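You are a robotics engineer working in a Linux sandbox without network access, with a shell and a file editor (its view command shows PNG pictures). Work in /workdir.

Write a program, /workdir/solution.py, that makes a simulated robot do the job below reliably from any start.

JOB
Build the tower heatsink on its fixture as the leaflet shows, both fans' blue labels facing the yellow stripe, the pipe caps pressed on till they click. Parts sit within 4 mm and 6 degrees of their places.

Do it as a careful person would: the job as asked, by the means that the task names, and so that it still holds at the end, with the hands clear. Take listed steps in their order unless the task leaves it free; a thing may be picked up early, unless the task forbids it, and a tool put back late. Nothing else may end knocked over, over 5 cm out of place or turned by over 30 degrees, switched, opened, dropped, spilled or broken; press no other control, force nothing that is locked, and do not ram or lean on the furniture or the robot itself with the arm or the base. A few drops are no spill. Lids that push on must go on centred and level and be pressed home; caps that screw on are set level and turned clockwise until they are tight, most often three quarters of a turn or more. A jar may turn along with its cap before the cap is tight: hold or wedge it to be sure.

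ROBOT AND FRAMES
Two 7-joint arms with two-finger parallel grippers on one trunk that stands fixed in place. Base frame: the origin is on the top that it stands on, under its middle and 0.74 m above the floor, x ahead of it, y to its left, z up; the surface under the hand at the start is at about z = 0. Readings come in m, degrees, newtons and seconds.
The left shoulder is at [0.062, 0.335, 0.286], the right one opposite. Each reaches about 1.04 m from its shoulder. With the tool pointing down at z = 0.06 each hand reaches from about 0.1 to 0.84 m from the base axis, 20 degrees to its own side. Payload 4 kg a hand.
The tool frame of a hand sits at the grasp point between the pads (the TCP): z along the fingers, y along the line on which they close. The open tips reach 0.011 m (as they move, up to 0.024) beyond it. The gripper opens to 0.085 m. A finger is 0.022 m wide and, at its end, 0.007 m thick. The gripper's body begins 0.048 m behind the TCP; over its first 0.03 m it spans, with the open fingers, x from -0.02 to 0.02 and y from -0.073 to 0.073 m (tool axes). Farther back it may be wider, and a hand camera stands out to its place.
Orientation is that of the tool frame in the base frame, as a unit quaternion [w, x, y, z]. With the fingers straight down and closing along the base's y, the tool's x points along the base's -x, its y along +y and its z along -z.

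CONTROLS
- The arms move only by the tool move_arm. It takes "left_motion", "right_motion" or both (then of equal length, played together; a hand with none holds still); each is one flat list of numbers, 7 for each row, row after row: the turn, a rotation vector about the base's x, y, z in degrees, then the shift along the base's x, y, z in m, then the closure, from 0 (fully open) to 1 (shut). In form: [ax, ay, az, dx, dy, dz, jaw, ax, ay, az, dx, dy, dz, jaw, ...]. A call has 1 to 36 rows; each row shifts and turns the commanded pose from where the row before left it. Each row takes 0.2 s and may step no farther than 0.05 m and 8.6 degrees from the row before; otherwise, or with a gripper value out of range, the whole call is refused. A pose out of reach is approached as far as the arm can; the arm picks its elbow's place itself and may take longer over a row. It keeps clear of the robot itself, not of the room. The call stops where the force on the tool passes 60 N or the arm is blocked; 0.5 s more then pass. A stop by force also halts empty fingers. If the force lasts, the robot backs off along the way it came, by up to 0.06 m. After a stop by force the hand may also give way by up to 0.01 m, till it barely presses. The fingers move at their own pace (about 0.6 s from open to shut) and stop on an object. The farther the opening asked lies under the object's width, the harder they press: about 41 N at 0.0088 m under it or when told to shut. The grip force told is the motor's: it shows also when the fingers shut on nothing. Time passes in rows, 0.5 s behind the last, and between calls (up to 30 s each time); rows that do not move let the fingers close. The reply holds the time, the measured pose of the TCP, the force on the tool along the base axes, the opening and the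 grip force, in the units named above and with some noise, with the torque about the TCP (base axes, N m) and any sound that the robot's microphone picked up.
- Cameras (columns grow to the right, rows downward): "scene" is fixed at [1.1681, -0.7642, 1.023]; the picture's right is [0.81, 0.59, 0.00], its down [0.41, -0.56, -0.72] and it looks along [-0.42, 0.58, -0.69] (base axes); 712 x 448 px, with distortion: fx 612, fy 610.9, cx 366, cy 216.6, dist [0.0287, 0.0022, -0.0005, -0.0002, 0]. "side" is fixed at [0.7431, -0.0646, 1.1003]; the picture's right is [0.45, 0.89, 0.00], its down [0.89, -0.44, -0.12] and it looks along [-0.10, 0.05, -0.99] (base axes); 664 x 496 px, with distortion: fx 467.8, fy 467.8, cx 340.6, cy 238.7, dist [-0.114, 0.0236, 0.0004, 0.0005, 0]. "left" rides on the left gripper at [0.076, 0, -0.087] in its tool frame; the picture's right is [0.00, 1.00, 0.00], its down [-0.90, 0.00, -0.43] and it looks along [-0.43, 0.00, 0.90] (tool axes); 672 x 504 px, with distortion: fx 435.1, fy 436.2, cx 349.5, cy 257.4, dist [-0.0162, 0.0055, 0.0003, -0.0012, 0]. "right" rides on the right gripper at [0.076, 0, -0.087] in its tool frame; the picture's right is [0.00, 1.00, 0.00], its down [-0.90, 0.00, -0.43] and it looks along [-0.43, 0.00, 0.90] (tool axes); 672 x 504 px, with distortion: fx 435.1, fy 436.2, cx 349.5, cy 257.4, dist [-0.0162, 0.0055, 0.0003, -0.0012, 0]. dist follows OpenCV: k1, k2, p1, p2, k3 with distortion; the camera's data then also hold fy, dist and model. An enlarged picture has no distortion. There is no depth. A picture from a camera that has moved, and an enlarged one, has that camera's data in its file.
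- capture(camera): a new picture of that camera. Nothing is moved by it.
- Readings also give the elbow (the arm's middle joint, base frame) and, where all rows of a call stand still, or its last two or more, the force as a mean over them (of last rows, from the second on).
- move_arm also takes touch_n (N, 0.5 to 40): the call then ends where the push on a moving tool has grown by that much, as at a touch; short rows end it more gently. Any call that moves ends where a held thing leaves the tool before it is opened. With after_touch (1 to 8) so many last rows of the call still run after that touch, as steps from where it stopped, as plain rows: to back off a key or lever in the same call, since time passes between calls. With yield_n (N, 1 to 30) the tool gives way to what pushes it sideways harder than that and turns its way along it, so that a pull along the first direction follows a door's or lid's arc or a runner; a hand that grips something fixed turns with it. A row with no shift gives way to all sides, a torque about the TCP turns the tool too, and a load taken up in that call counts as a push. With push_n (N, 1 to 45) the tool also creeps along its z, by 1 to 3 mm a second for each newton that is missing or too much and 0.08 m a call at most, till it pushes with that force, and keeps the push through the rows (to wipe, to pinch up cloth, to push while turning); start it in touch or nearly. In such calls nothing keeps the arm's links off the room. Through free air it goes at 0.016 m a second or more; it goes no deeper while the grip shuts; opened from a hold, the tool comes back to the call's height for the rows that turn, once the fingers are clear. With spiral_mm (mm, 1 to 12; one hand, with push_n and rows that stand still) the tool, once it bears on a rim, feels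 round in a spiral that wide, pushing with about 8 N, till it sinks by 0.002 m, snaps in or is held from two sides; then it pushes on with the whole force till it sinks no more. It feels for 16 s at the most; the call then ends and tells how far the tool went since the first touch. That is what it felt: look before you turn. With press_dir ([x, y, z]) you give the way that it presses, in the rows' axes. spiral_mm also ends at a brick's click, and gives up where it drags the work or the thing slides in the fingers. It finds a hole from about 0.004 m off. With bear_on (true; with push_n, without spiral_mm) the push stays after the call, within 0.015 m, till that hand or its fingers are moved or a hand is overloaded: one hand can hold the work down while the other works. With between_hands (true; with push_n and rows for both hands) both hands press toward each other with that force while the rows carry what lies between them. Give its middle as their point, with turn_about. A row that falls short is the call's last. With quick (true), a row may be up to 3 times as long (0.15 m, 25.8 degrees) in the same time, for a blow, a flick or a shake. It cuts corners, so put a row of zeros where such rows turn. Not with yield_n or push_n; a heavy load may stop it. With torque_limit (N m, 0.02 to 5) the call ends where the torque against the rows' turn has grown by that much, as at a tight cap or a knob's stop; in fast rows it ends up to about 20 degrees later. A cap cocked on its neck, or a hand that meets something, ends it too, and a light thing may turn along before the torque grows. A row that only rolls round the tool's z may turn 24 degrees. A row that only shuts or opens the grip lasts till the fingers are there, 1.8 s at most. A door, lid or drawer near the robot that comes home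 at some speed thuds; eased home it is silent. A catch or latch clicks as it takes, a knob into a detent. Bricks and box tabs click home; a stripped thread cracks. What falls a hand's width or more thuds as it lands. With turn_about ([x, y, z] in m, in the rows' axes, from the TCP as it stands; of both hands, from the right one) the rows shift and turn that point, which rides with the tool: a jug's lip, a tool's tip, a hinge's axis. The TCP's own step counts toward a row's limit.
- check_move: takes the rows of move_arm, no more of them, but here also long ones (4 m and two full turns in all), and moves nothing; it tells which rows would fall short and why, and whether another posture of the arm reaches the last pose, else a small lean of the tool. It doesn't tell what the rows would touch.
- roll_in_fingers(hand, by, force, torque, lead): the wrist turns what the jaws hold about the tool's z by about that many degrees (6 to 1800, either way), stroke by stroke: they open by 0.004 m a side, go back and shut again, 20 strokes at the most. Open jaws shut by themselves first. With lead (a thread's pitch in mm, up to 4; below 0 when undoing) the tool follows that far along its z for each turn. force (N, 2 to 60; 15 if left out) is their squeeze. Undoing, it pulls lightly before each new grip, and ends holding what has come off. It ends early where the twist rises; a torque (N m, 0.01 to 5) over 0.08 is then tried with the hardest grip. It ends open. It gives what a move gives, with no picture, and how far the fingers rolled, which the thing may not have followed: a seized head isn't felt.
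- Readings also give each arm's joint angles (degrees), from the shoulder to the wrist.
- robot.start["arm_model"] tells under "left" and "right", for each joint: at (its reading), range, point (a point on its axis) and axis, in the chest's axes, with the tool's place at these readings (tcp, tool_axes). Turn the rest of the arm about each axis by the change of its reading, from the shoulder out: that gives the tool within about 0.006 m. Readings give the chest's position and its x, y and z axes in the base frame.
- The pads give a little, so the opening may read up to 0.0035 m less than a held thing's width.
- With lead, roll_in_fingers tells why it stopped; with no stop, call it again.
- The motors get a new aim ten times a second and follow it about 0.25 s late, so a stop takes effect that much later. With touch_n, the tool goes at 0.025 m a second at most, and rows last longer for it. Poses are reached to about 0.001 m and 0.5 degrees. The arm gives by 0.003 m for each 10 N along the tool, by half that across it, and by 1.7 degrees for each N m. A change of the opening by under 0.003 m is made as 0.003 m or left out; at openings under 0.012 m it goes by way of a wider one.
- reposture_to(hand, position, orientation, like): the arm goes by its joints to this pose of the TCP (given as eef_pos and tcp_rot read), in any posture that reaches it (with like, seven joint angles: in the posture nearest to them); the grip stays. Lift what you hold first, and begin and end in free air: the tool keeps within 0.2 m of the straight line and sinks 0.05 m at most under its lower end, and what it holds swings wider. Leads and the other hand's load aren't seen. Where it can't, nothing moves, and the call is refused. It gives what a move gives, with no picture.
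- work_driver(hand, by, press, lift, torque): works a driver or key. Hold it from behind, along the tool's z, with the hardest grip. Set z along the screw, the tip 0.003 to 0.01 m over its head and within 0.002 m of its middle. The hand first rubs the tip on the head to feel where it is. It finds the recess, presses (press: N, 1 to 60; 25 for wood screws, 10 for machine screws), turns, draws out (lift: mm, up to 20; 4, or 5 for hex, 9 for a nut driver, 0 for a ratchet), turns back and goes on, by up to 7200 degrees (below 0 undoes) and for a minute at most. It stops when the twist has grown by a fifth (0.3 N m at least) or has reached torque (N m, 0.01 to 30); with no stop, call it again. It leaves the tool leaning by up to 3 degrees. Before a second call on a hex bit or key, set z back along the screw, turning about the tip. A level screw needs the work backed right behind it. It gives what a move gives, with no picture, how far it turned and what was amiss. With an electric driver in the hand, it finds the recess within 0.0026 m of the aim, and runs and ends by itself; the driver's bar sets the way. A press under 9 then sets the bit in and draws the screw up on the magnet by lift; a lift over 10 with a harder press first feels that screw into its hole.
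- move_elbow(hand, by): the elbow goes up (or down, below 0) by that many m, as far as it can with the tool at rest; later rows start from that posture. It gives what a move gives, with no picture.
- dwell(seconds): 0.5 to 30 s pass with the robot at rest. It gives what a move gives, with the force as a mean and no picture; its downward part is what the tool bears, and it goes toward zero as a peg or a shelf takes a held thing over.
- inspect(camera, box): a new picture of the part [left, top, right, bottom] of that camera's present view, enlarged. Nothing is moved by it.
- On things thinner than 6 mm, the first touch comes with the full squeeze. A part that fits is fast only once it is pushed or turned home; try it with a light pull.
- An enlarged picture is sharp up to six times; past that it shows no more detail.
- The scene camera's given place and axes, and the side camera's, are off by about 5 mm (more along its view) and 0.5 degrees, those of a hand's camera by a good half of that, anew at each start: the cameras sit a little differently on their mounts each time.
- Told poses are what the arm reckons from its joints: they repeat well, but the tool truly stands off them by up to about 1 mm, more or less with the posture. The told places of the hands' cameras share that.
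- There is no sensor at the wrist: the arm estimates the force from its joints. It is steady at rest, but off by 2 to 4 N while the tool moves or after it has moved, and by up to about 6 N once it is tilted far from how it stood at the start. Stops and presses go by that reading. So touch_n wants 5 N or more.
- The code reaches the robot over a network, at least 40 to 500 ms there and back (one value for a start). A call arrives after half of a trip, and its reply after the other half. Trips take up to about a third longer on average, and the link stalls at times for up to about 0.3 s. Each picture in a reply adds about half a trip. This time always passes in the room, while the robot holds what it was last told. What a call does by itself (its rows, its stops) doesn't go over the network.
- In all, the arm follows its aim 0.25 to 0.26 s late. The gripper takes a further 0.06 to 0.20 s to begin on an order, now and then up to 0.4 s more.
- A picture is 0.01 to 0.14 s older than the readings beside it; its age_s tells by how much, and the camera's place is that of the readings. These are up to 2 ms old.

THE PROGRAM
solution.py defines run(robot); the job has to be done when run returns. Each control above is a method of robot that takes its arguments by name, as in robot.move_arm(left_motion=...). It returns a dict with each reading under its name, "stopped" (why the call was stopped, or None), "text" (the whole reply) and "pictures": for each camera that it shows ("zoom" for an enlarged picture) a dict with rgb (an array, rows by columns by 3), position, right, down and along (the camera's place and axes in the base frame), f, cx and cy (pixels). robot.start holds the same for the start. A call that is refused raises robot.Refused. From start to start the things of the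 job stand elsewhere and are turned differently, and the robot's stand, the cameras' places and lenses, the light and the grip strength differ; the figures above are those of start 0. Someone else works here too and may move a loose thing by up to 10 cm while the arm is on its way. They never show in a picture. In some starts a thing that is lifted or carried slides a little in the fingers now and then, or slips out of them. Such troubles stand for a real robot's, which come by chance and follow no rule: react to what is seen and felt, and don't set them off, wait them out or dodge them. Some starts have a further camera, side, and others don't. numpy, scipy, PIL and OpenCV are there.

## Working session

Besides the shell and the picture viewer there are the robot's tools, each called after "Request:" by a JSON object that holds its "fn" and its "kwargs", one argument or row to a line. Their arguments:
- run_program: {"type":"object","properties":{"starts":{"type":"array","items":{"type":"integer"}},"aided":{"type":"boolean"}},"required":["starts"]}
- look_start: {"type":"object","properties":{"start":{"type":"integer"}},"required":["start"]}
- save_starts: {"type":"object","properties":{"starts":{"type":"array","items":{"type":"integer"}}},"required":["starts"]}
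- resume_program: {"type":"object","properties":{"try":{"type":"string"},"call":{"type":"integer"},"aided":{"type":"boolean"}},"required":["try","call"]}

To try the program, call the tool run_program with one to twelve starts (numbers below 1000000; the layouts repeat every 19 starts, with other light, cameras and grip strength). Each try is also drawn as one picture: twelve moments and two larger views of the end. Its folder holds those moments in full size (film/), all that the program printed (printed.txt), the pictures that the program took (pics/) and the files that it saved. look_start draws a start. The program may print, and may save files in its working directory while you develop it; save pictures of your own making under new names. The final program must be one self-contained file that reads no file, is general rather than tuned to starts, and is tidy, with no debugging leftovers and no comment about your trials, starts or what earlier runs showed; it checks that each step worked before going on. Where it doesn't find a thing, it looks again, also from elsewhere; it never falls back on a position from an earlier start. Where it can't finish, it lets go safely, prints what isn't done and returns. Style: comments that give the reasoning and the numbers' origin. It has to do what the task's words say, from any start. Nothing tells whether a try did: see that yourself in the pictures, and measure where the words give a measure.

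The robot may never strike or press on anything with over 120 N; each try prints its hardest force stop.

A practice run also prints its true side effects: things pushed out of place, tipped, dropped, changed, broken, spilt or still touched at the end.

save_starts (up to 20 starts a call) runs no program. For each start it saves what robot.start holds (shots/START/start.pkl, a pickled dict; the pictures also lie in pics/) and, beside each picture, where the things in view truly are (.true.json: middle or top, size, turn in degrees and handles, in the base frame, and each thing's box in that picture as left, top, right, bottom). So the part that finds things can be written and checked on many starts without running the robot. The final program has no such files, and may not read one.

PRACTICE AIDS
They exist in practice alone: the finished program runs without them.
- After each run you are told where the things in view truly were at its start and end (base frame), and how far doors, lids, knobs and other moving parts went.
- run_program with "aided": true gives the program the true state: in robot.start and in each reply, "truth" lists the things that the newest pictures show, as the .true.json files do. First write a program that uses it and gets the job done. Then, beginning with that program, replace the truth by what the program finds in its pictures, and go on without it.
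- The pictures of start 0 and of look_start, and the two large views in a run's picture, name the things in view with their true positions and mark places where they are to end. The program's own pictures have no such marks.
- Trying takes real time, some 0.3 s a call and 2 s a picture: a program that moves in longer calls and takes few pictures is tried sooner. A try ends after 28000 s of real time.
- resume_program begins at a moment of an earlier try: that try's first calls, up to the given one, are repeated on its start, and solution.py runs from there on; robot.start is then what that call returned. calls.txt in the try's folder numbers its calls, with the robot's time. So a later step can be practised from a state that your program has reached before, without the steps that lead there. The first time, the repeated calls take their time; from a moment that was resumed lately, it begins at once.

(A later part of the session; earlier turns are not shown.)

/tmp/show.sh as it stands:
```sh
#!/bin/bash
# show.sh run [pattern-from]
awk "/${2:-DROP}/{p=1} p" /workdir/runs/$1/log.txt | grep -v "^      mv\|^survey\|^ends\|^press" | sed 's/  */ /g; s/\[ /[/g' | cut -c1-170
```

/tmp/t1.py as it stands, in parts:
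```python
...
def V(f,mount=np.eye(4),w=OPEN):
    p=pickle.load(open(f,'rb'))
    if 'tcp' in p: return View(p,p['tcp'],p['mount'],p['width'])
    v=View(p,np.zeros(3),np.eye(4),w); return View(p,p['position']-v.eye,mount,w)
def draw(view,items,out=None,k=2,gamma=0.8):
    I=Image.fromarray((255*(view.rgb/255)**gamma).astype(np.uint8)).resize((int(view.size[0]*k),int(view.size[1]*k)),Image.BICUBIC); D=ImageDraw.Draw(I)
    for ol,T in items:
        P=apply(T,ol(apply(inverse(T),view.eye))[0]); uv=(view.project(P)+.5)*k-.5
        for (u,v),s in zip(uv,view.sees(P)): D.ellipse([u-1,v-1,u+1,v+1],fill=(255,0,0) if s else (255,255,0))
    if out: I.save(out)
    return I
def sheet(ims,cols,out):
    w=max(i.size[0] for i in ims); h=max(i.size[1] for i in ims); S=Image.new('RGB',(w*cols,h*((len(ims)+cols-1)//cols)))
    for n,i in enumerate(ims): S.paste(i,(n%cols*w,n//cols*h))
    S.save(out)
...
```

Request:
{"fn": "run_program", "kwargs": {
  "starts": [17,18,101,102,103,104,105,106,107,108,109,110],
  "aided": false
}}

```text
start 17: the program ran to its end; ended at 1222 s after 532 calls; force stops 0; side effects: none; picture: runs/027_start17/film.png
truly, at the start (base frame, m): base block middle [0.585, -0.195, 0.018], turned 90.0 degrees; spring bracket middle [0.51, -0.195, 0.021], turned 90.0 degrees; fan cradle middle [0.395, -0.19, 0.021], turned 90.0 degrees; tower fan middle [0.567, 0.366, 0.046], turned 91.0 degrees; tower fan middle [0.482, 0.365, 0.046], turned 91.0 degrees; fin pack middle [0.581, 0.207, 0.013], turned 91.0 degrees; fin pack middle [0.507, 0.205, 0.013], turned 91.0 degrees; fin pack middle [0.433, 0.204, 0.013], turned 91.0 degrees; fin pack middle [0.359, 0.203, 0.013], turned 91.0 degrees; fin pack middle [0.382,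 0.363, 0.013], turned 91.0 degrees; top cover middle [0.41, -0.35, 0.015], turned 90.0 degrees; short heat pipe middle [0.52, -0.41, 0.082], turned 90.0 degrees; short heat pipe middle [0.52, -0.37, 0.082], turned 90.0 degrees; short heat pipe middle [0.52, -0.33, 0.082], turned 90.0 degrees; short heat pipe middle [0.52, -0.29, 0.082], turned 90.0 degrees; pipe cap middle [0.585, -0.41, 0.017], turned 90.0 degrees
truly, at the end (base frame, m): base block middle [0.5, 0.0, 0.03], turned 90.0 degrees; spring bracket middle [0.501, 0.0, 0.049], turned 90.0 degrees; fan cradle middle [0.501, 0.0, 0.06], turned 90.0 degrees; tower fan middle [0.536, 0.0, 0.102], turned 90.0 degrees; tower fan middle [0.466, -0.001, 0.102], turned 90.0 degrees; fin pack middle [0.501, 0.0, 0.107], turned 90.0 degrees; fin pack middle [0.501, 0.0, 0.135], turned 90.0 degrees; fin pack middle [0.501, 0.0, 0.121], turned 90.0 degrees; fin pack middle [0.501, 0.0, 0.079], turned 90.0 degrees; fin pack middle [0.501, 0.0, 0.093], turned 90.0 degrees; top cover middle [0.501, 0.0, 0.145], turned 90.0 degrees; short heat pipe middle [0.5, 0.011, 0.098], turned 91.0 degrees; short heat pipe middle [0.501, -0.011, 0.098], turned 90.0 degrees; short heat pipe middle [0.5, 0.033, 0.098], turned 92.0 degrees; short heat pipe middle [0.5, -0.033, 0.098], turned 92.0 degrees; pipe cap middle [0.5, 0.011, 0.166], turned 90.0 degrees
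The heatsink is built.

start 18: the program ran to its end; ended at 1324 s after 539 calls; force stops 0; side effects: none; picture: runs/027_start18/film.png
truly, at the start (base frame, m): base block middle [0.585, -0.245, 0.018], turned 90.0 degrees; spring bracket middle [0.51, -0.245, 0.021], turned 90.0 degrees; fan cradle middle [0.395, -0.24, 0.021], turned 90.0 degrees; tower fan middle [0.57, 0.3, 0.046], turned 90.0 degrees; tower fan middle [0.485, 0.3, 0.046], turned 90.0 degrees; fin pack middle [0.581, 0.14, 0.013], turned 90.0 degrees; fin pack middle [0.507, 0.14, 0.013], turned 90.0 degrees; fin pack middle [0.433, 0.14, 0.013], turned 90.0 degrees; fin pack middle [0.359, 0.14, 0.013], turned 90.0 degrees; fin pack middle [0.385, 0.3, 0.013], turned 90.0 degrees; top cover middle [0.41, -0.4, 0.015], turned 90.0 degrees; short heat pipe middle [0.52, -0.46, 0.082], turned 90.0 degrees; short heat pipe middle [0.52, -0.42, 0.082], turned 90.0 degrees; short heat pipe middle [0.52, -0.38, 0.082], turned 90.0 degrees; short heat pipe middle [0.52, -0.34, 0.082], turned 90.0 degrees; pipe cap middle [0.585, -0.46, 0.017], turned 90.0 degrees
truly, at the end (base frame, m): base block middle [0.5, -0.05, 0.03], turned 90.0 degrees; spring bracket middle [0.5, -0.049, 0.049], turned 90.0 degrees; fan cradle middle [0.5, -0.049, 0.06], turned 91.0 degrees; tower fan middle [0.535, -0.049, 0.102], turned 90.0 degrees; tower fan middle [0.465, -0.05, 0.102], turned 90.0 degrees; fin pack middle [0.5, -0.05, 0.121], turned 90.0 degrees; fin pack middle [0.5, -0.05, 0.135], turned -90.0 degrees; fin pack middle [0.5, -0.05, 0.107], turned 91.0 degrees; fin pack middle [0.5, -0.05, 0.093], turned 91.0 degrees; fin pack middle [0.5, -0.05, 0.079], turned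 91.0 degrees; top cover middle [0.5, -0.05, 0.145], turned 90.0 degrees; short heat pipe middle [0.5, -0.061, 0.098], turned 91.0 degrees; short heat pipe middle [0.501, -0.083, 0.098], turned 91.0 degrees; short heat pipe middle [0.5, -0.017, 0.098], turned 90.0 degrees; short heat pipe middle [0.5, -0.039, 0.098], turned 91.0 degrees; pipe cap middle [0.5, -0.083, 0.166], turned 91.0 degrees
The heatsink is built.

start 101: the program ran to its end; ended at 1388 s after 591 calls; force stops 0; side effects: none; picture: runs/027_start101/film.png
truly, at the start (base frame, m): base block middle [0.585, -0.195, 0.018], turned 90.0 degrees; spring bracket middle [0.51, -0.195, 0.021], turned 90.0 degrees; fan cradle middle [0.395, -0.19, 0.021], turned 90.0 degrees; tower fan middle [0.57, 0.35, 0.046], turned 90.0 degrees; tower fan middle [0.485, 0.35, 0.046], turned 90.0 degrees; fin pack middle [0.581, 0.19, 0.013], turned 90.0 degrees; fin pack middle [0.507, 0.19, 0.013], turned 90.0 degrees; fin pack middle [0.433, 0.19, 0.013], turned 90.0 degrees; fin pack middle [0.359, 0.19, 0.013], turned 90.0 degrees; fin pack middle [0.385, 0.35, 0.013], turned 90.0 degrees; top cover middle [0.41, -0.35, 0.015], turned 90.0 degrees; short heat pipe middle [0.52, -0.41, 0.082], turned 90.0 degrees; short heat pipe middle [0.52, -0.37, 0.082], turned 90.0 degrees; short heat pipe middle [0.52, -0.33, 0.082], turned 90.0 degrees; short heat pipe middle [0.52, -0.29, 0.082], turned 90.0 degrees; pipe cap middle [0.585, -0.41, 0.017], turned 90.0 degrees
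truly, at the end (base frame, m): base block middle [0.5, 0.0, 0.03], turned 90.0 degrees; spring bracket middle [0.5, 0.0, 0.049], turned 90.0 degrees; fan cradle middle [0.5, 0.0, 0.06], turned 90.0 degrees; tower fan middle [0.536, 0.0, 0.102], turned 90.0 degrees; tower fan middle [0.465, 0.0, 0.102], turned 90.0 degrees; fin pack middle [0.5, 0.0, 0.135], turned 90.0 degrees; fin pack middle [0.5, 0.0, 0.107], turned 90.0 degrees; fin pack middle [0.5, 0.0, 0.121], turned 90.0 degrees; fin pack middle [0.5, 0.0, 0.079], turned 90.0 degrees; fin pack middle [0.5, 0.0, 0.093], turned 90.0 degrees; top cover middle [0.5, 0.0, 0.145], turned 90.0 degrees; short heat pipe middle [0.5, -0.033, 0.098], turned 34.0 degrees; short heat pipe middle [0.5, -0.011, 0.098], turned 93.0 degrees; short heat pipe middle [0.5, 0.033, 0.098], turned 91.0 degrees; short heat pipe middle [0.5, 0.011, 0.098], turned 92.0 degrees; pipe cap middle [0.5, 0.033, 0.166], turned 90.0 degrees
Setback: the heat pipe slipped out of the fingers
The heatsink is built.

start 102: the program ran to its end; ended at 840 s after 351 calls; force stops 0; side effects: none; picture: runs/027_start102/film.png
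truly, at the start (base frame, m): base block middle [0.635, -0.195, 0.018], turned 90.0 degrees; spring bracket middle [0.56, -0.195, 0.021], turned 90.0 degrees; fan cradle middle [0.445, -0.19, 0.021], turned 90.0 degrees; tower fan middle [0.62, 0.362, 0.046], turned 89.0 degrees; tower fan middle [0.535, 0.363, 0.046], turned 89.0 degrees; fin pack middle [0.629, 0.202, 0.013], turned 89.0 degrees; fin pack middle [0.555, 0.203, 0.013], turned 89.0 degrees; fin pack middle [0.481, 0.204, 0.013], turned 89.0 degrees; fin pack middle [0.407, 0.205, 0.013], turned 89.0 degrees; fin pack middle [0.435, 0.365, 0.013], turned 89.0 degrees; top cover middle [0.46, -0.35, 0.015], turned 90.0 degrees; short heat pipe middle [0.57, -0.41, 0.082], turned 90.0 degrees; short heat pipe middle [0.57, -0.37, 0.082], turned 90.0 degrees; short heat pipe middle [0.57, -0.33, 0.082], turned 90.0 degrees; short heat pipe middle [0.57, -0.29, 0.082], turned 90.0 degrees; pipe cap middle [0.635, -0.41, 0.017], turned 90.0 degrees
truly, at the end (base frame, m): base block middle [0.55, 0.0, 0.03], turned 90.0 degrees; spring bracket middle [0.55, 0.0, 0.049], turned 90.0 degrees; fan cradle middle [0.55, 0.0, 0.06], turned 90.0 degrees; tower fan middle [0.62, 0.362, 0.046], turned 89.0 degrees; tower fan middle [0.535, 0.363, 0.046], turned 89.0 degrees; fin pack middle [0.55, 0.0, 0.107], turned 90.0 degrees; fin pack middle [0.55, 0.0, 0.093], turned 90.0 degrees; fin pack middle [0.55, 0.001, 0.121], turned -89.0 degrees; fin pack middle [0.439, 0.234, 0.028], turned 87.0 degrees; fin pack middle [0.55, 0.0, 0.079], turned 90.0 degrees; top cover middle [0.46, -0.35, 0.015], turned 90.0 degrees; short heat pipe middle [0.55, -0.033, 0.098], turned 89.0 degrees; short heat pipe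 middle [0.55, -0.011, 0.098], turned 79.0 degrees; short heat pipe middle [0.55, 0.033, 0.098], turned 90.0 degrees; short heat pipe middle [0.55, 0.011, 0.098], turned 90.0 degrees; pipe cap middle [0.635, -0.41, 0.017], turned 90.0 degrees
Setback: the fin pack slipped out of the fingers
Not finished: no loose fin pack was found that could be taken.  Not built in: fin pack, fan, fan, top cover, pipe cap, pipe cap, pipe cap, pipe cap

start 103: the program ran to its end; ended at 1060 s after 499 calls; force stops 0; side effects: none; picture: runs/027_start103/film.png
truly, at the start (base frame, m): base block middle [0.585, -0.245, 0.018], turned 90.0 degrees; spring bracket middle [0.51, -0.245, 0.021], turned 90.0 degrees; fan cradle middle [0.395, -0.24, 0.021], turned 90.0 degrees; tower fan middle [0.57, 0.31, 0.046], turned 90.0 degrees; tower fan middle [0.485, 0.31, 0.046], turned 90.0 degrees; fin pack middle [0.581, 0.15, 0.013], turned 90.0 degrees; fin pack middle [0.507, 0.15, 0.013], turned 90.0 degrees; fin pack middle [0.433, 0.15, 0.013], turned 90.0 degrees; fin pack middle [0.359, 0.15, 0.013], turned 90.0 degrees; fin pack middle [0.385, 0.31, 0.013], turned 90.0 degrees; top cover middle [0.41, -0.4, 0.015], turned 90.0 degrees; short heat pipe middle [0.52, -0.46, 0.082], turned 90.0 degrees; short heat pipe middle [0.52, -0.42, 0.082], turned 90.0 degrees; short heat pipe middle [0.52, -0.38, 0.082], turned 90.0 degrees; short heat pipe middle [0.52, -0.34, 0.082], turned 90.0 degrees; pipe cap middle [0.585, -0.46, 0.017], turned 90.0 degrees
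truly, at the end (base frame, m): base block middle [0.5, -0.049, 0.03], turned 90.0 degrees; spring bracket middle [0.5, -0.049, 0.049], turned 90.0 degrees; fan cradle middle [0.5, -0.049, 0.06], turned 90.0 degrees; tower fan middle [0.535, -0.05, 0.102], turned 90.0 degrees; tower fan middle [0.465, -0.049, 0.102], turned 90.0 degrees; fin pack middle [0.5, -0.05, 0.107], turned 90.0 degrees; fin pack middle [0.5, -0.05, 0.135], turned 90.0 degrees; fin pack middle [0.5, -0.05, 0.093], turned 90.0 degrees; fin pack middle [0.5, -0.05, 0.079], turned 90.0 degrees; fin pack middle [0.5, -0.05, 0.121], turned 90.0 degrees; top cover middle [0.5, -0.05, 0.145], turned 90.0 degrees; short heat pipe middle [0.5, -0.083, 0.098], turned 93.0 degrees; short heat pipe middle [0.5, -0.061, 0.098], turned 93.0 degrees; short heat pipe middle [0.5, -0.017, 0.098], turned 92.0 degrees; short heat pipe middle [0.5, -0.039, 0.098], turned 81.0 degrees; pipe cap middle [0.5, -0.017, 0.166], turned 90.0 degrees
The heatsink is built.

start 104: the program ran to its end; ended at 1506 s after 650 calls; force stops 0; side effects: none; picture: runs/027_start104/film.png
truly, at the start (base frame, m): base block middle [0.585, -0.195, 0.018], turned 90.0 degrees; spring bracket middle [0.51, -0.195, 0.021], turned 90.0 degrees; fan cradle middle [0.395, -0.19, 0.021], turned 90.0 degrees; tower fan middle [0.57, 0.35, 0.046], turned 90.0 degrees; tower fan middle [0.485, 0.35, 0.046], turned 90.0 degrees; fin pack middle [0.581, 0.19, 0.013], turned 90.0 degrees; fin pack middle [0.507, 0.19, 0.013], turned 90.0 degrees; fin pack middle [0.433, 0.19, 0.013], turned 90.0 degrees; fin pack middle [0.359, 0.19, 0.013], turned 90.0 degrees; fin pack middle [0.385, 0.35, 0.013],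 turned 90.0 degrees; top cover middle [0.41, -0.35, 0.015], turned 90.0 degrees; short heat pipe middle [0.52, -0.41, 0.082], turned 90.0 degrees; short heat pipe middle [0.52, -0.37, 0.082], turned 90.0 degrees; short heat pipe middle [0.52, -0.33, 0.082], turned 90.0 degrees; short heat pipe middle [0.52, -0.29, 0.082], turned 90.0 degrees; pipe cap middle [0.585, -0.41, 0.017], turned 90.0 degrees
truly, at the end (base frame, m): base block middle [0.5, 0.001, 0.03], turned 90.0 degrees; spring bracket middle [0.501, 0.0, 0.049], turned 90.0 degrees; fan cradle middle [0.5, 0.0, 0.06], turned 90.0 degrees; tower fan middle [0.466, 0.0, 0.102], turned 90.0 degrees; tower fan middle [0.536, 0.0, 0.102], turned -90.0 degrees; fin pack middle [0.5, 0.0, 0.135], turned 90.0 degrees; fin pack middle [0.5, 0.001, 0.079], turned 90.0 degrees; fin pack middle [0.5, 0.0, 0.121], turned 90.0 degrees; fin pack middle [0.5, 0.001, 0.107], turned 90.0 degrees; fin pack middle [0.5, 0.001, 0.093], turned 90.0 degrees; top cover middle [0.5, 0.0, 0.145], turned 90.0 degrees; short heat pipe middle [0.5, -0.032, 0.098], turned 91.0 degrees; short heat pipe middle [0.5, -0.01, 0.098], turned 91.0 degrees; short heat pipe middle [0.5, 0.034, 0.098], turned 91.0 degrees; short heat pipe middle [0.5, 0.012, 0.098], turned 101.0 degrees; pipe cap middle [0.5, 0.034, 0.166], turned 90.0 degrees
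Setback: the fan slipped out of the fingers
Setback: the fan had to be set down for a better grip
The heatsink is built.

start 105: the program ran to its end; ended at 1087 s after 509 calls; force stops 0; side effects: none; picture: runs/027_start105/film.png
truly, at the start (base frame, m): base block middle [0.585, -0.195, 0.018], turned 90.0 degrees; spring bracket middle [0.51, -0.195, 0.021], turned 90.0 degrees; fan cradle middle [0.395, -0.19, 0.021], turned 90.0 degrees; tower fan middle [0.57, 0.35, 0.046], turned 90.0 degrees; tower fan middle [0.485, 0.35, 0.046], turned 90.0 degrees; fin pack middle [0.581, 0.19, 0.013], turned 90.0 degrees; fin pack middle [0.507, 0.19, 0.013], turned 90.0 degrees; fin pack middle [0.433, 0.19, 0.013], turned 90.0 degrees; fin pack middle [0.359, 0.19, 0.013], turned 90.0 degrees; fin pack middle [0.385, 0.35, 0.013], turned 90.0 degrees; top cover middle [0.41, -0.35, 0.015], turned 90.0 degrees; short heat pipe middle [0.52, -0.41, 0.082], turned 90.0 degrees; short heat pipe middle [0.52, -0.37, 0.082], turned 90.0 degrees; short heat pipe middle [0.52, -0.33, 0.082], turned 90.0 degrees; short heat pipe middle [0.52, -0.29, 0.082], turned 90.0 degrees; pipe cap middle [0.585, -0.41, 0.017], turned 90.0 degrees
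truly, at the end (base frame, m): base block middle [0.5, 0.0, 0.03], turned 90.0 degrees; spring bracket middle [0.501, 0.0, 0.049], turned 90.0 degrees; fan cradle middle [0.5, 0.0, 0.06], turned 90.0 degrees; tower fan middle [0.535, 0.0, 0.102], turned 90.0 degrees; tower fan middle [0.464, 0.001, 0.102], turned 90.0 degrees; fin pack middle [0.5, 0.0, 0.135], turned 89.0 degrees; fin pack middle [0.5, 0.0, 0.107], turned 90.0 degrees; fin pack middle [0.5, 0.0, 0.121], turned 90.0 degrees; fin pack middle [0.5, 0.0, 0.079], turned 90.0 degrees; fin pack middle [0.5, 0.0, 0.093], turned 90.0 degrees; top cover middle [0.5, 0.0, 0.145], turned 89.0 degrees; short heat pipe middle [0.5, -0.033, 0.098], turned 91.0 degrees; short heat pipe middle [0.5, -0.011, 0.098], turned 91.0 degrees; short heat pipe middle [0.5, 0.033, 0.098], turned 96.0 degrees; short heat pipe middle [0.5, 0.011, 0.098], turned 90.0 degrees; pipe cap middle [0.499, -0.034, 0.166], turned 90.0 degrees
The heatsink is built.

start 106: the program ran to its end; ended at 1018 s after 455 calls; force stops 0; side effects: none; picture: runs/027_start106/film.png
truly, at the start (base frame, m): base block middle [0.585, -0.195, 0.018], turned 90.0 degrees; spring bracket middle [0.51, -0.195, 0.021], turned 90.0 degrees; fan cradle middle [0.395, -0.19, 0.021], turned 90.0 degrees; tower fan middle [0.57, 0.35, 0.046], turned 90.0 degrees; tower fan middle [0.485, 0.35, 0.046], turned 90.0 degrees; fin pack middle [0.581, 0.19, 0.013], turned 90.0 degrees; fin pack middle [0.507, 0.19, 0.013], turned 90.0 degrees; fin pack middle [0.433, 0.19, 0.013], turned 90.0 degrees; fin pack middle [0.359, 0.19, 0.013], turned 90.0 degrees; fin pack middle [0.385, 0.35, 0.013], turned 90.0 degrees;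 top cover middle [0.41, -0.35, 0.015], turned 90.0 degrees; short heat pipe middle [0.52, -0.41, 0.082], turned 90.0 degrees; short heat pipe middle [0.52, -0.37, 0.082], turned 90.0 degrees; short heat pipe middle [0.52, -0.33, 0.082], turned 90.0 degrees; short heat pipe middle [0.52, -0.29, 0.082], turned 90.0 degrees; pipe cap middle [0.585, -0.41, 0.017], turned 90.0 degrees
truly, at the end (base frame, m): base block middle [0.5, 0.0, 0.03], turned 90.0 degrees; spring bracket middle [0.5, 0.001, 0.049], turned 90.0 degrees; fan cradle middle [0.501, 0.0, 0.06], turned 90.0 degrees; tower fan middle [0.536, 0.0, 0.102], turned 90.0 degrees; tower fan middle [0.466, 0.0, 0.102], turned 90.0 degrees; fin pack middle [0.501, 0.0, 0.135], turned 90.0 degrees; fin pack middle [0.501, 0.0, 0.121], turned 90.0 degrees; fin pack middle [0.501, 0.001, 0.107], turned 90.0 degrees; fin pack middle [0.501, 0.0, 0.093], turned 90.0 degrees; fin pack middle [0.501, 0.0, 0.079], turned 90.0 degrees; top cover middle [0.508, -0.146, 0.016], turned 78.0 degrees; short heat pipe middle [0.501, -0.011, 0.098], turned 90.0 degrees; short heat pipe middle [0.501, -0.033, 0.098], turned 80.0 degrees; short heat pipe middle [0.501, 0.033, 0.098], turned 90.0 degrees; short heat pipe middle [0.501, 0.011, 0.098], turned 90.0 degrees; pipe cap middle [0.585, -0.41, 0.017], turned 90.0 degrees
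Setback: the top cover slipped out of the fingers
Not finished: no loose top cover was found that could be taken.  Not built in: top cover, pipe cap, pipe cap, pipe cap, pipe cap

start 107: the program ran to its end; ended at 1101 s after 499 calls; force stops 0; side effects: none; picture: runs/027_start107/film.png
truly, at the start (base frame, m): base block middle [0.635, -0.195, 0.018], turned 90.0 degrees; spring bracket middle [0.56, -0.195, 0.021], turned 90.0 degrees; fan cradle middle [0.445, -0.19, 0.021], turned 90.0 degrees; tower fan middle [0.62, 0.35, 0.046], turned 90.0 degrees; tower fan middle [0.535, 0.35, 0.046], turned 90.0 degrees; fin pack middle [0.631, 0.19, 0.013], turned 90.0 degrees; fin pack middle [0.557, 0.19, 0.013], turned 90.0 degrees; fin pack middle [0.483, 0.19, 0.013], turned 90.0 degrees; fin pack middle [0.409, 0.19, 0.013], turned 90.0 degrees; fin pack middle [0.435, 0.35, 0.013], turned 90.0 degrees; top cover middle [0.46, -0.35, 0.015], turned 90.0 degrees; short heat pipe middle [0.57, -0.41, 0.082], turned 90.0 degrees; short heat pipe middle [0.57, -0.37, 0.082], turned 90.0 degrees; short heat pipe middle [0.57, -0.33, 0.082], turned 90.0 degrees; short heat pipe middle [0.57, -0.29, 0.082], turned 90.0 degrees; pipe cap middle [0.635, -0.41, 0.017], turned 90.0 degrees
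truly, at the end (base frame, m): base block middle [0.55, 0.0, 0.03], turned 90.0 degrees; spring bracket middle [0.551, 0.0, 0.049], turned 90.0 degrees; fan cradle middle [0.55, 0.0, 0.06], turned 90.0 degrees; tower fan middle [0.586, 0.0, 0.102], turned 90.0 degrees; tower fan middle [0.515, 0.0, 0.102], turned 90.0 degrees; fin pack middle [0.55, 0.0, 0.135], turned 90.0 degrees; fin pack middle [0.55, 0.0, 0.079], turned 90.0 degrees; fin pack middle [0.55, 0.0, 0.107], turned 90.0 degrees; fin pack middle [0.55, 0.0, 0.093], turned 90.0 degrees; fin pack middle [0.55, 0.0, 0.121], turned 90.0 degrees; top cover middle [0.55, 0.0, 0.145], turned 90.0 degrees; short heat pipe middle [0.55, -0.033, 0.098], turned 98.0 degrees; short heat pipe middle [0.55, -0.011, 0.098], turned 89.0 degrees; short heat pipe middle [0.55, 0.033, 0.098], turned 89.0 degrees; short heat pipe middle [0.55, 0.011, 0.098], turned 90.0 degrees; pipe cap middle [0.55, -0.033, 0.166], turned 90.0 degrees
The heatsink is built.

start 108: the program ran to its end; ended at 1151 s after 506 calls; force stops 0; side effects: none; picture: runs/027_start108/film.png
truly, at the start (base frame, m): base block middle [0.585, -0.245, 0.018], turned 90.0 degrees; spring bracket middle [0.51, -0.245, 0.021], turned 90.0 degrees; fan cradle middle [0.395, -0.24, 0.021], turned 90.0 degrees; tower fan middle [0.57, 0.3, 0.046], turned 90.0 degrees; tower fan middle [0.485, 0.3, 0.046], turned 90.0 degrees; fin pack middle [0.581, 0.14, 0.013], turned 90.0 degrees; fin pack middle [0.507, 0.14, 0.013], turned 90.0 degrees; fin pack middle [0.433, 0.14, 0.013], turned 90.0 degrees; fin pack middle [0.359, 0.14, 0.013], turned 90.0 degrees; fin pack middle [0.385, 0.3, 0.013], turned 90.0 degrees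; top cover middle [0.41, -0.4, 0.015], turned 90.0 degrees; short heat pipe middle [0.52, -0.46, 0.082], turned 90.0 degrees; short heat pipe middle [0.52, -0.42, 0.082], turned 90.0 degrees; short heat pipe middle [0.52, -0.38, 0.082], turned 90.0 degrees; short heat pipe middle [0.52, -0.34, 0.082], turned 90.0 degrees; pipe cap middle [0.585, -0.46, 0.017], turned 90.0 degrees
truly, at the end (base frame, m): base block middle [0.5, -0.049, 0.03], turned 90.0 degrees; spring bracket middle [0.501, -0.049, 0.049], turned 90.0 degrees; fan cradle middle [0.5, -0.05, 0.06], turned 90.0 degrees; tower fan middle [0.536, -0.05, 0.102], turned 90.0 degrees; tower fan middle [0.465, -0.05, 0.102], turned 90.0 degrees; fin pack middle [0.5, -0.05, 0.135], turned 90.0 degrees; fin pack middle [0.5, -0.05, 0.079], turned 90.0 degrees; fin pack middle [0.5, -0.049, 0.107], turned 90.0 degrees; fin pack middle [0.5, -0.049, 0.121], turned 90.0 degrees; fin pack middle [0.5, -0.05, 0.093], turned 90.0 degrees; top cover middle [0.5, -0.049, 0.145], turned 90.0 degrees; short heat pipe middle [0.5, -0.082, 0.098], turned 93.0 degrees; short heat pipe middle [0.5, -0.06, 0.098], turned 93.0 degrees; short heat pipe middle [0.501, -0.016, 0.098], turned 92.0 degrees; short heat pipe middle [0.5, -0.038, 0.098], turned 93.0 degrees; pipe cap middle [0.5, -0.082, 0.166], turned 90.0 degrees
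The heatsink is built.

start 109: the program ran to its end; ended at 1055 s after 438 calls; force stops 0; side effects: none; picture: runs/027_start109/film.png
truly, at the start (base frame, m): base block middle [0.585, -0.195, 0.018], turned 90.0 degrees; spring bracket middle [0.51, -0.195, 0.021], turned 90.0 degrees; fan cradle middle [0.395, -0.19, 0.021], turned 90.0 degrees; tower fan middle [0.57, 0.35, 0.046], turned 90.0 degrees; tower fan middle [0.485, 0.35, 0.046], turned 90.0 degrees; fin pack middle [0.581, 0.19, 0.013], turned 90.0 degrees; fin pack middle [0.507, 0.19, 0.013], turned 90.0 degrees; fin pack middle [0.433, 0.19, 0.013], turned 90.0 degrees; fin pack middle [0.359, 0.19, 0.013], turned 90.0 degrees; fin pack middle [0.385, 0.35, 0.013], turned 90.0 degrees; top cover middle [0.41, -0.35, 0.015], turned 90.0 degrees; short heat pipe middle [0.52, -0.41, 0.082], turned 90.0 degrees; short heat pipe middle [0.52, -0.37, 0.082], turned 90.0 degrees; short heat pipe middle [0.52, -0.33, 0.082], turned 90.0 degrees; short heat pipe middle [0.52, -0.29, 0.082], turned 90.0 degrees; pipe cap middle [0.585, -0.41, 0.017], turned 90.0 degrees
truly, at the end (base frame, m): base block middle [0.501, 0.001, 0.03], turned 90.0 degrees; spring bracket middle [0.5, 0.001, 0.049], turned 90.0 degrees; fan cradle middle [0.501, 0.001, 0.06], turned 90.0 degrees; tower fan middle [0.57, 0.35, 0.046], turned 90.0 degrees; tower fan middle [0.485, 0.35, 0.046], turned 90.0 degrees; fin pack middle [0.501, 0.0, 0.121], turned 90.0 degrees; fin pack middle [0.501, 0.001, 0.107], turned 90.0 degrees; fin pack middle [0.27, 0.26, 0.011], turned 156.0 degrees; fin pack middle [0.501, 0.001, 0.079], turned 90.0 degrees; fin pack middle [0.5, 0.001, 0.093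], turned 90.0 degrees; top cover middle [0.41, -0.35, 0.015], turned 90.0 degrees; short heat pipe middle [0.501, -0.032, 0.098], turned 90.0 degrees; short heat pipe middle [0.501, -0.01, 0.098], turned 91.0 degrees; short heat pipe middle [0.5, 0.034, 0.098], turned 101.0 degrees; short heat pipe middle [0.501, 0.012, 0.098], turned 91.0 degrees; pipe cap middle [0.585, -0.41, 0.017], turned 90.0 degrees
Setback: the fan cradle slipped out of the fingers
Setback: the fin pack slipped out of the fingers
Not finished: no loose fin pack was found that could be taken.  Not built in: fin pack, fan, fan, top cover, pipe cap, pipe cap, pipe cap, pipe cap

start 110: the program ran to its end; ended at 1057 s after 412 calls; force stops 0; side effects: none; picture: runs/027_start110/film.png
truly, at the start (base frame, m): base block middle [0.585, -0.245, 0.018], turned 90.0 degrees; spring bracket middle [0.51, -0.245, 0.021], turned 90.0 degrees; fan cradle middle [0.395, -0.24, 0.021], turned 90.0 degrees; tower fan middle [0.568, 0.317, 0.046], turned 91.0 degrees; tower fan middle [0.483, 0.315, 0.046], turned 91.0 degrees; fin pack middle [0.583, 0.157, 0.013], turned 91.0 degrees; fin pack middle [0.509, 0.155, 0.013], turned 91.0 degrees; fin pack middle [0.435, 0.154, 0.013], turned 91.0 degrees; fin pack middle [0.362, 0.152, 0.013], turned 91.0 degrees; fin pack middle [0.383, 0.312, 0.013], turned 91.0 degrees; top cover middle [0.41, -0.4, 0.015], turned 90.0 degrees; short heat pipe middle [0.52, -0.46, 0.082], turned 90.0 degrees; short heat pipe middle [0.52, -0.42, 0.082], turned 90.0 degrees; short heat pipe middle [0.52, -0.38, 0.082], turned 90.0 degrees; short heat pipe middle [0.52, -0.34, 0.082], turned 90.0 degrees; pipe cap middle [0.585, -0.46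, 0.017], turned 90.0 degrees
truly, at the end (base frame, m): base block middle [0.5, -0.049, 0.03], turned 90.0 degrees; spring bracket middle [0.501, -0.049, 0.049], turned 90.0 degrees; fan cradle middle [0.501, -0.049, 0.06], turned 90.0 degrees; tower fan middle [0.536, -0.049, 0.102], turned 90.0 degrees; tower fan middle [0.465, -0.049, 0.102], turned 90.0 degrees; fin pack middle [0.501, -0.049, 0.109], turned 90.0 degrees; fin pack middle [0.501, -0.049, 0.081], turned 90.0 degrees; fin pack middle [0.502, -0.049, 0.137], turned 90.0 degrees; fin pack middle [0.501, -0.049, 0.095], turned 90.0 degrees; fin pack middle [0.502, -0.049, 0.123], turned 90.0 degrees; top cover middle [0.55, -0.194, 0.015], turned 79.0 degrees; short heat pipe middle [0.501, -0.082, 0.098], turned 90.0 degrees; short heat pipe middle [0.501, -0.06, 0.098], turned 90.0 degrees; short heat pipe middle [0.501, -0.016, 0.098], turned 92.0 degrees; short heat pipe middle [0.501, -0.038, 0.098], turned 92.0 degrees; pipe cap middle [0.585, -0.46, 0.017], turned 90.0 degrees
Setback: the fan cradle slipped out of the fingers
Setback: the top cover slipped out of the fingers
Not finished: no loose top cover was found that could be taken.  Not built in: top cover, pipe cap, pipe cap, pipe cap, pipe cap
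```

```bash
cd /workdir && for s in 102 106 109 110; do echo "=== $s"; /tmp/show.sh 027_start$s "TROUBLE" | grep -v "^held\|^entry\|^seat\|^close.*q 1.00/1.00\|^----" | head -32; done
```

```text
=== 102
TROUBLE the fin pack slipped out of the fingers [405.7 248.3 200.8 114.3 -117. 22. ]
not reached [479.7 248.7 105.2 113.7 -116.7 22.4] [480.6 248. 33.5 113.9 -116.4 22.1]
askew fin pack False [429.3 235.3 19.8 -0. -0. 176.2] 3 [434.8 236.8 33.2 -10.3 2.5 177.1] q 0.30/0.06 #69
askew fin pack False [639.4 -378.9 20.1 0. 0. -0. ] 3 [644.2 -383.5 8.6 2.8 0.4 0.2] q 0.25/0.00 #78
askew fin pack False [566.1 -379.1 20.1 -0. -0. 0.2] 3 [570.2 -381.2 26.8 7.3 -0.1 -0. ] q 0.24/0.00 #81
FAILED no loose fin pack was found that could be taken
=== 106
TROUBLE the top cover slipped out of the fingers [476.1 -96.7 229.9 126.5 127.9 -0.7]
askew top cover False [519.1 -100.9 24. -0. -0. 168.1] 3 [513.7 -123.3 24.1 -0.2 3.2 168.2] q 0.59/0.08 #99
askew top cover False [509.6 -144.4 24.1 -0. 0. 167.9] 3 [509.2 -144.7 24.2 -0.2 3. 168.2] q 0.95/1.00 #103
askew top cover False [509.3 -144.3 24. 0. 0. 168.4] 3 [509.2 -144.6 25. -0.3 3.2 168.2] q 0.98/1.00 #107
askew top cover False [515.5 -122.7 23.5 0. 0. 168. ] 3 [509.2 -144.5 24.3 -0. 3.1 168.2] q 1.00/1.00 #112
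FAILED no loose top cover was found that could be taken
=== 109
TROUBLE the fan cradle slipped out of the fingers [395. -225.7 246.4 -107.3 -108.4 -33.7]
close fan cradle [377.8 -237.9 34.4 0. -0.1 -11.6] q 0.99/0.96 #45
close fan cradle [377.5 -238.3 34.3 0.1 -0.1 -11.6] q 0.87/0.69 #46
TROUBLE the fin pack slipped out of the fingers [433. 233.4 247.9 115.8 -115.8 22.5]
close fin pack [269. 259.7 19.3 0. -0. -114.2] q 0.70/0.42 #69
askew fin pack False [269. 260.7 19.8 -0. -0. 65. ] 3 [268.7 259.9 17.8 -2.4 -2.9 65.7] q 1.00/1.00 #72
askew fin pack False [309.1 242.1 20. 0. -0. 64.8] 3 [289.1 251.2 19.7 -2.3 -3.3 65.7] q 0.61/0.06 #75
close fin pack [269.1 260.2 19.3 0. -0. -114.3] q 0.68/0.33 #79
askew fin pack False [269.9 260.3 20. -0. -0. 65.7] 3 [269. 260.1 18.3 -2.2 -3. 65.6] q 0.99/1.00 #82
askew fin pack False [479.4 88. 19.9 0. -0. 89.4] 3 [479.5 92.1 28.7 54.7 -49.4 73.1] q 0.36/0.00 #85
close fin pack [268.9 260. 19. 0. -0. -114.4] q 0.69/0.35 #87
askew fin pack False [269.7 260.1 19.8 -0. -0. 63.7] 3 [268.8 260.1 17.9 -2.2 -2.9 65.6] q 1.00/1.00 #90
askew fin pack False [230.2 279.4 19.8 0. -0. 64.2] 3 [228.8 278.2 16. -2.2 -3.2 65.7] q 0.41/0.00 #93
askew fin pack False [518.8 -324.6 19.9 0. 0. -0.8] 3 [519.6 -321.6 34.6 -11.4 3.6 0.1] q 0.27/0.12 #97
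askew fin pack False [519.5 -280.5 20. 0. -0. -0.3] 3 [518.4 -278.7 25.7 -12.8 7. 4. ] q 0.31/0.08 #100
askew fin pack False [559.3 -408.6 19.9 0. 0. 90.2] 3 [552.2 -409.6 31.3 3.8 -13.5 89.2] q 0.25/0.12 #104
askew fin pack False [484.6 -349.6 20.2 -0. -0. 0.9] 3 [484.2 -352.6 19.3 0. -22.8 0.2] q 0.29/0.08 #107
FAILED no loose fin pack was found that could be taken
=== 110
TROUBLE the fan cradle slipped out of the fingers [393.7 -274.2 74.8 -107.2 -107.5 -33.2]
close fan cradle [394.2 -242.5 33.5 0. -0. -0.5] q 0.82/0.19 #46
close fan [482.1 315.1 85.4 0. 0.1 1.5] q 0.92/0.88 #71
close fan [482.2 314.9 85.7 0. 0.2 1.5] q 0.95/1.00 #72
close fan [567.2 317.3 85.5 0. 0.1 1.5] q 0.94/0.94 #75
close fan [567. 317.2 85.5 0. 0.2 1.5] q 0.93/0.93 #76
TROUBLE the top cover slipped out of the fingers [478.2 -135.5 227.5 127.4 126.7 -1.1]
FAILED no loose top cover was found that could be taken
```

```bash
cd /workdir && cat /tmp/t1.py | head -60; for s in 102 110; do echo == $s; awk '/TROUBLE the (fin|top)/{p=1} p' runs/027_start$s/log.txt | sed 's/  */ /g' | cut -c1-200 | head -40; done; ls runs/027_start110 | tail -20
```

```text
import pickle,sys,time,glob,os
exec(''.join(open(f).read() for f in sorted(glob.glob('/workdir/dev/p[1-4]_*.py'))))
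from PIL import Image, ImageDraw
np.set_printoptions(suppress=True,precision=2,linewidth=160)
def V(f,mount=np.eye(4),w=OPEN):
    p=pickle.load(open(f,'rb'))
    if 'tcp' in p: return View(p,p['tcp'],p['mount'],p['width'])
    v=View(p,np.zeros(3),np.eye(4),w); return View(p,p['position']-v.eye,mount,w)
def draw(view,items,out=None,k=2,gamma=0.8):
    I=Image.fromarray((255*(view.rgb/255)**gamma).astype(np.uint8)).resize((int(view.size[0]*k),int(view.size[1]*k)),Image.BICUBIC); D=ImageDraw.Draw(I)
    for ol,T in items:
        P=apply(T,ol(apply(inverse(T),view.eye))[0]); uv=(view.project(P)+.5)*k-.5
        for (u,v),s in zip(uv,view.sees(P)): D.ellipse([u-1,v-1,u+1,v+1],fill=(255,0,0) if s else (255,255,0))
    if out: I.save(out)
    return I
def sheet(ims,cols,out):
    w=max(i.size[0] for i in ims); h=max(i.size[1] for i in ims); S=Image.new('RGB',(w*cols,h*((len(ims)+cols-1)//cols)))
    for n,i in enumerate(ims): S.paste(i,(n%cols*w,n//cols*h))
    S.save(out)
def P6(T): return np.concatenate([T[:3,3]*1e3,turn_vector(T[:3,:3])])
STARTS=[16,1,3,8,12,15]
LOG=[]
def log(*a): LOG.append(a)
six=lambda T: np.round(P6(T),1)
quality=lambda f: f"{f.support:.2f}/{f.weakest:.2f}"
== 102
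TROUBLE the fin pack slipped out of the fingers [ 405.7 248.3 200.8 114.3 -117. 22. ]
 mv l 582.0 [405.6 248.5 250.6] d [-0.1 0.2 0.6] F [-2.7 0.7 0.8] w 0.0 q [-18 11 -15 110 -21 62 105] 
 mv l 584.2 [405.5 248.4 250.4] d [-0.2 0.1 0.4] F [-2.7 0.8 0.8] w 84.8 q [-18 11 -15 110 -21 62 105] 
 mv l 590.7 [520.5 289.7 338.8] d [-0.1 -0.3 0.2] F [-2.1 1.7 0.2] w 84.8 q [ 0 4 -7 102 5 49 -10] 
survey fin pack [627. 201.5 20.5 -0. -0. -1.4] q 0.94/0.94
survey fin pack [479.3 204.1 20.1 0. 0. -1.3] q 0.89/0.76
survey fin pack [478.8 181.9 20.1 -0. 0. -1.1] q 0.68/0.29
survey fin pack [626.7 178.9 19.9 0. -0. -1.1] q 0.60/0.18
survey fin pack [478.4 159.9 20. 0. 0. -1.2] q 0.58/0.20
survey fin pack [627.6 223.4 20.1 -0. -0. -1.4] q 0.56/0.12
 mv l 598.8 [628.2 246. 224.1] d [ 0.1 0.1 -0.9] F [-1.4 0.8 1.9] w 84.8 q [-17 43 -28 67 -4 72 89] 
 mv l 603.6 [628.3 246.1 131.2] d [ 0.2 0.2 -0.2] F [-2.1 0. 2.2] w 84.8 q [-17 49 -27 74 -3 60 92] {'touch_n': 10} 
close fin pack [627.4 200.8 19.7 -0. -0. -1.2] q 1.00/1.00 #58
 mv l 608.2 [628.7 246.4 56.2] d [0.3 1.1 0.7] F [-1.7 0.4 -0.8] w 54.0 q [-17 55 -26 77 -1 51 93] {'touch_n': 10} 
close fin pack [627.5 201. 19.5 -0. 0. -1.3] q 1.00/1.00 #59
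 mv l 609.9 [628.7 246.4 56.3] d [0.2 1. 0.9] F [-1.7 0.3 -0.8] w 54.0 q [-17 55 -26 77 -1 51 93] 
 mv l 610.9 [628.7 246.5 54.8] d [ 0.2 1.1 -0.6] F [-2.5 0.3 0.2] w 54.0 q [-17 55 -26 77 -1 51 93] 
 mv l 612.0 [628.4 245. 55.4] d [-0.1 -0.4 0. ] F [-2. 1. 1.3] w 54.0 q [-17 55 -26 78 -1 51 93] 
 mv l 614.2 [628.4 245.1 33.1] d [-0.1 -0.3 0.2] F [-1.7 0.7 1.4] w 54.0 q [-17 57 -26 78 -1 49 94] {'touch_n': 9} 
 mv l 615.9 [628.3 245.2 33.1] d [-0.2 -0.2 0.2] F [-1.7 0.9 1.9] w 44.0 q [-17 57 -26 78 -1 49 94] 
 mv l 617.5 [628.3 245. 63.8] d [-0.2 -0.4 0.9] F [-1.6 -0.4 -0.2] w 44.0 q [-17 55 -26 77 -1 52 93] 
 mv l 622.0 [548.8 43.1 210.3] d [ 0.1 -1. 0.4] F [-2.3 -0.1 0.2] w 44.0 q [ 2 37 -29 81 -4 55 68] 
held fin pack [ 0.7 -0.1 0.5 -0. -3.3 0.2] q 0.99/1.00 #60
 mv l 623.5 [549.1 44.8 210.3] d [ 0.5 -0.7 0.3] F [-1.8 0.7 1. ] w 44.0 q [ -1 38 -31 83 -6 53 70] 
 mv l 627.6 [548.9 44.6 190.1] d [ 0.3 -0.9 0.1] F [-3.5 0.1 2.2] w 44.0 q [ -1 39 -31 85 -6 50 71] {'touch_n': 7} 
entry False 60.1 [-3.5 0.1 2.2]
 mv l 632.2 [548.8 44.8 131.3] d [ 0.2 -0.7 -1.6] F [-1.3 0.8 0.7] w 44.0 q [ 0 44 -29 89 -6 42 74] {'touch_n': 7} 
 mv l 635.1 [549.1 44.5 129.6] d [ 0.5 -1. 4.1] F [-2.3 0. -0.4] w 44.0 q [ 0 44 -29 89 -6 42 74] {'touch_n': 6} ["stopped in row 11 (left hand): the force on the tool changed by as much as was asked;
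seat True -0.4 [-2.3 0. -0.4] [ 0.6 -1. -0.4 -0. 0.1 0.1]
 mv l 636.7 [549.2 44.7 129.9] d [0.1 0.2 0.3] F [-2.3 0.1 0.3] w 54.8 q [ 0 44 -29 89 -6 42 74] 
 mv l 638.6 [548.8 44.8 246. ] d [-0.4 0.1 1. ] F [-1.8 0.3 -0.3] w 54.8 q [ -1 35 -30 80 -7 58 70] 
 mv l 640.4 [548.8 44.8 245.8] d [-0.4 0.1 0.8] F [-1.8 0.3 -0.2] w 85.3 q [ -1 35 -30 80 -7 58 70] 
seated fin pack [ 0.3 -0.2 -2.2 0.2 -0. 0. ] q 1.00/1.00 #61
---- fin pack [0, 0, 42] 640.4
 mv l 643.6 [479.6 248.4 225.4] d [-0.7 -0.1 0.4] F [-2.1 -0.5 2.1] w 85.3 q [-28 26 -33 99 -10 59 94] 
 mv l 648.5 [479.8 248.9 130.1] d [-0.5 0.4 -0.8] F [-2.1 0.5 -0.3] w 85.3 q [-26 34 -31 107 -7 43 96] {'touch_n': 10} 
close fin pack [479.6 203.6 20.1 -0. 0. -1.2] q 1.00/1.00 #62
 mv l 652.6 [480.6 248.8 65.4] d [0. 0.8 9.4] F [-1.7 0.5 1.2] w 54.5 q [-25 42 -29 110 -5 34 98] {'touch_n': 10} ["stopped in row 15 (left hand): the force on the tool changed by as much as was asked
 mv l 654.6 [479.7 248.7 105.2] d [-0.9 -0.1 -0.2] F [-2.1 -0.5 0.2] w 54.5 q [-26 37 -31 108 -6 39 96] 
not reached [ 479.7 248.7 105.2 113.7 -116.7 22.4] [ 480.6 248. 33.5 113.9 -116.4 22.1]
== 110
TROUBLE the top cover slipped out of the fingers [ 478.2 -135.5 227.5 127.4 126.7 -1.1]
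 mv r 987.4 [ 478.2 -135. 249.8] d [ 0. 0.5 -0.2] F [ 0.4 -1.3 0.1] w 0.0 q [21 24 -6 87 3 70 62] 
 mv r 989.9 [ 478.1 -135.1 250.2] d [-0.1 0.4 0.2] F [ 0.5 -1.2 0.1] w 85.1 q [21 24 -6 87 3 70 62] 
 mv r 991.5 [ 478.4 -134.8 300.3] d [0.3 0.3 0.1] F [-0.6 -0.5 0.2] w 85.1 q [21 22 -7 80 3 78 62] 
 mv r 993.2 [ 478.4 -134.8 299.9] d [ 0.3 0.3 -0.3] F [-0.7 -0.5 0.3] w 85.1 q [21 22 -7 80 3 78 62] 
seated top cover [-2.1 0.6 0. -0. 0. -0.1] q 0.67/1.00 #82
 mv r 999.7 [515.3 -49. 326.4] d [-0.3 0.3 -0.4] F [-1.7 -1.4 0.9] w 85.1 q [ 41 25 10 72 1 75 -32] 
seated top cover [ 1.6 0.5 -0.5 -0. 0. -0.4] q 0.75/1.00 #83
 mv r 1006.4 [500.4 -33.8 326.9] d [-0.1 0.3 0.1] F [-1.3 -1.4 -0.2] w 85.1 q [ 23 27 -11 68 -3 79 58] 
seated top cover [-1.3 3.3 -0.2 0.1 0. -0.3] q 0.72/0.89 #84
 mv r 1013.8 [ 472.1 -339.5 338.6] d [-0.4 -0.2 0. ] F [-0.4 0.3 0.8] w 85.1 q [ 9 -3 10 109 0 49 2] 
 mv r 1018.1 [ 532. -189.3 338. ] d [-0.5 0. -0.6] F [-1.1 0. -0.9] w 85.1 q [ 22 9 -1 96 12 52 -28] 
 mv r 1022.2 [472.3 -49.6 338. ] d [-0.2 -0.3 -0.6] F [-0.8 -1. -1.1] w 85.1 q [ 40 13 -7 91 22 60 -54] 
 mv r 1026.8 [ 352.2 -229.6 338.3] d [-0.3 -0.3 -0.3] F [-0.3 0.1 -0.1] w 85.1 q [ 34 -16 2 119 17 57 -39] 
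 mv r 1029.4 [ 351.7 -229.9 349.9] d [-0.5 -0.3 -0.1] F [-0.9 0.9 -1.1] w 85.1 q [ 34 -16 2 117 16 59 -38] 
 mv r 1035.5 [ 432.2 -469.5 338.6] d [-0.3 -0.2 0. ] F [-0.9 -1.1 -0.7] w 85.1 q [-15 -4 15 110 -14 53 36] 
 mv r 1038.0 [ 431.8 -469.7 350.3] d [-0.4 -0.2 0.3] F [-1. -1.4 0.1] w 85.1 q [-15 -4 14 108 -13 55 35] 
 mv l 1044.3 [531.9 151. 338.5] d [ 0.1 -0.8 -0.1] F [ 0.5 0.9 -1. ] w 85.1 q [ 22 11 -7 94 16 54 -36] 
 mv l 1048.7 [392.1 251.1 338.4] d [ 0.3 -0.7 -0.2] F [ 1.4 1.2 -2.4] w 85.1 q [ 17 -12 -4 116 10 52 -25] 
FAILED no loose top cover was found that could be taken
 mv l 1051.5 [391.9 250.2 357.9] d [-0.2 -0.9 -0.5] F [ 1.5 1.8 -0.1] w 85.1 q [ 17 -13 -4 113 10 56 -24] 
 mv l 1053.2 [391.9 250.2 358. ] d [-0.2 -0.9 -0.4] F [ 1.5 1.8 -0.1] w 85.1 q [ 17 -13 -4 113 10 56 -24] 
 mv l 1054.5 [391.9 250.2 357.9] d [ 0. 0. -0.1] F [ 1.5 1.7 -0.1] w 85.1 q [ 17 -13 -4 113 10 56 -24] 
v072.pkl
v073.pkl
v074.pkl
v075.pkl
v076.pkl
v077.pkl
v078.pkl
v079.pkl
v080.pkl
v081.pkl
v082.pkl
v083.pkl
v084.pkl
v085.pkl
v086.pkl
v087.pkl
v088.pkl
v089.pkl
v090.pkl
v091.pkl
```

```bash
cd /workdir && cat > /tmp/a.py <<'E'
exec(open('/tmp/t1.py').read())
fs=['runs/027_start110/v082.pkl','runs/027_start110/v085.pkl','runs/027_start110/v086.pkl','runs/027_start106/v103.pkl','runs/027_start102/v069.pkl','runs/027_start109/v072.pkl']
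sheet([draw(V(f),[],k=1) for f in fs],3,'/tmp/m.png')
E
python3 /tmp/a.py; awk '/not reached/{p=1} p' runs/027_start102/log.txt | grep -v "  mv" | sed 's/  */ /g' | cut -c1-200 | head -40
```

```text
not reached [ 479.7 248.7 105.2 113.7 -116.7 22.4] [ 480.6 248. 33.5 113.9 -116.4 22.1]
close fin pack [480.2 203.8 20.2 0. -0.1 178.8] q 1.00/1.00 #63
held fin pack [0.2 0. 0.2 0.1 0.2 0.2] q 1.00/1.00 #64
entry False 45.0 [-2. 0. -0.6]
seat True -2.2 [-3.5 -0.8 2. ] [-0.5 0.1 -2.2 -0.3 0.1 -0.3]
seated fin pack [-0. 0.7 -2.1 -0. 0.1 0.4] q 1.00/1.00 #65
---- fin pack [0, 0, 56] 713.6
survey fin pack [429.3 235.3 19.8 -0. -0. 176.2] q 0.49/0.29
survey fin pack [426.9 246.3 20.1 -0. 0. 177.2] q 0.50/0.07
survey fin pack [623.5 367.8 20.3 0. -0. -1.7] q 0.33/0.00
survey fin pack [526.2 369.5 20.2 0. -0. -0.8] q 0.31/0.00
survey fin pack [624.1 388.8 20.2 0. -0. -1.9] q 0.31/0.00
survey fin pack [567.3 110.7 19.9 0. -0. 88.8] q 0.24/0.00
ends ['q 0.30/0.06']
askew fin pack False [429.3 235.3 19.8 -0. -0. 176.2] 3 [434.8 236.8 33.2 -10.3 2.5 177.1] q 0.30/0.06 #69
survey fin pack [660.9 384.4 19.9 -0. 0. -1.1] q 0.25/0.00
survey fin pack [570.4 105.9 20.1 -0. 0. 88.2] q 0.19/0.00
survey fin pack [700.3 168.5 20. 0. -0. -0.2] q 0.18/0.00
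survey fin pack [700.3 154.9 19.9 -0. 0. -0.2] q 0.17/0.00
survey fin pack [558.7 106.6 20. 0. 0. 88.9] q 0.17/0.00
survey fin pack [526.2 107.3 20. -0. -0. 88.8] q 0.17/0.00
survey fin pack [496.2 -4.9 19.9 0. 0. 0.4] q 0.34/0.08
survey fin pack [496.4 -32.8 20.1 0. 0. 0.4] q 0.35/0.00
survey fin pack [599.5 -5.1 19.9 0. -0. 0.4] q 0.32/0.00
survey fin pack [496.3 -19.4 20. -0. 0. 0.4] q 0.29/0.00
survey fin pack [496.1 21. 20. 0. -0. 0.4] q 0.27/0.00
survey fin pack [496.2 5.2 20. 0. 0. 0.4] q 0.24/0.04
survey fin pack [532.1 57.6 20.2 -0. 0. 90. ] q 0.43/0.17
survey fin pack [595.4 -63.6 20. -0. 0. 0.3] q 0.33/0.12
survey fin pack [580.2 -42. 20.1 0. -0. 0.5] q 0.35/0.00
survey fin pack [576. 57.5 20. -0. 0. 89.9] q 0.29/0.21
survey fin pack [564.1 57.5 20.1 -0. 0. 89.9] q 0.35/0.00
survey fin pack [376.3 185.4 20. 0. -0. -1. ] q 0.23/0.00
survey fin pack [627.2 422.6 20. -0. 0. 88.8] q 0.28/0.00
survey fin pack [530.8 358.5 19.9 0. -0. -1.2] q 0.26/0.00
survey fin pack [665.3 564.1 20. 0. -0. 89.6] q 0.25/0.00
survey fin pack [695.2 536.6 19.9 -0. 0. -0.3] q 0.24/0.00
survey fin pack [693.5 185.8 19.9 0. 0. -0.3] q 0.22/0.00
survey fin pack [693.4 177.1 19.8 -0. 0. -0.4] q 0.22/0.00
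survey fin pack [535.3 -57. 19.9 0. 0. 89.8] q 0.52/0.21
```

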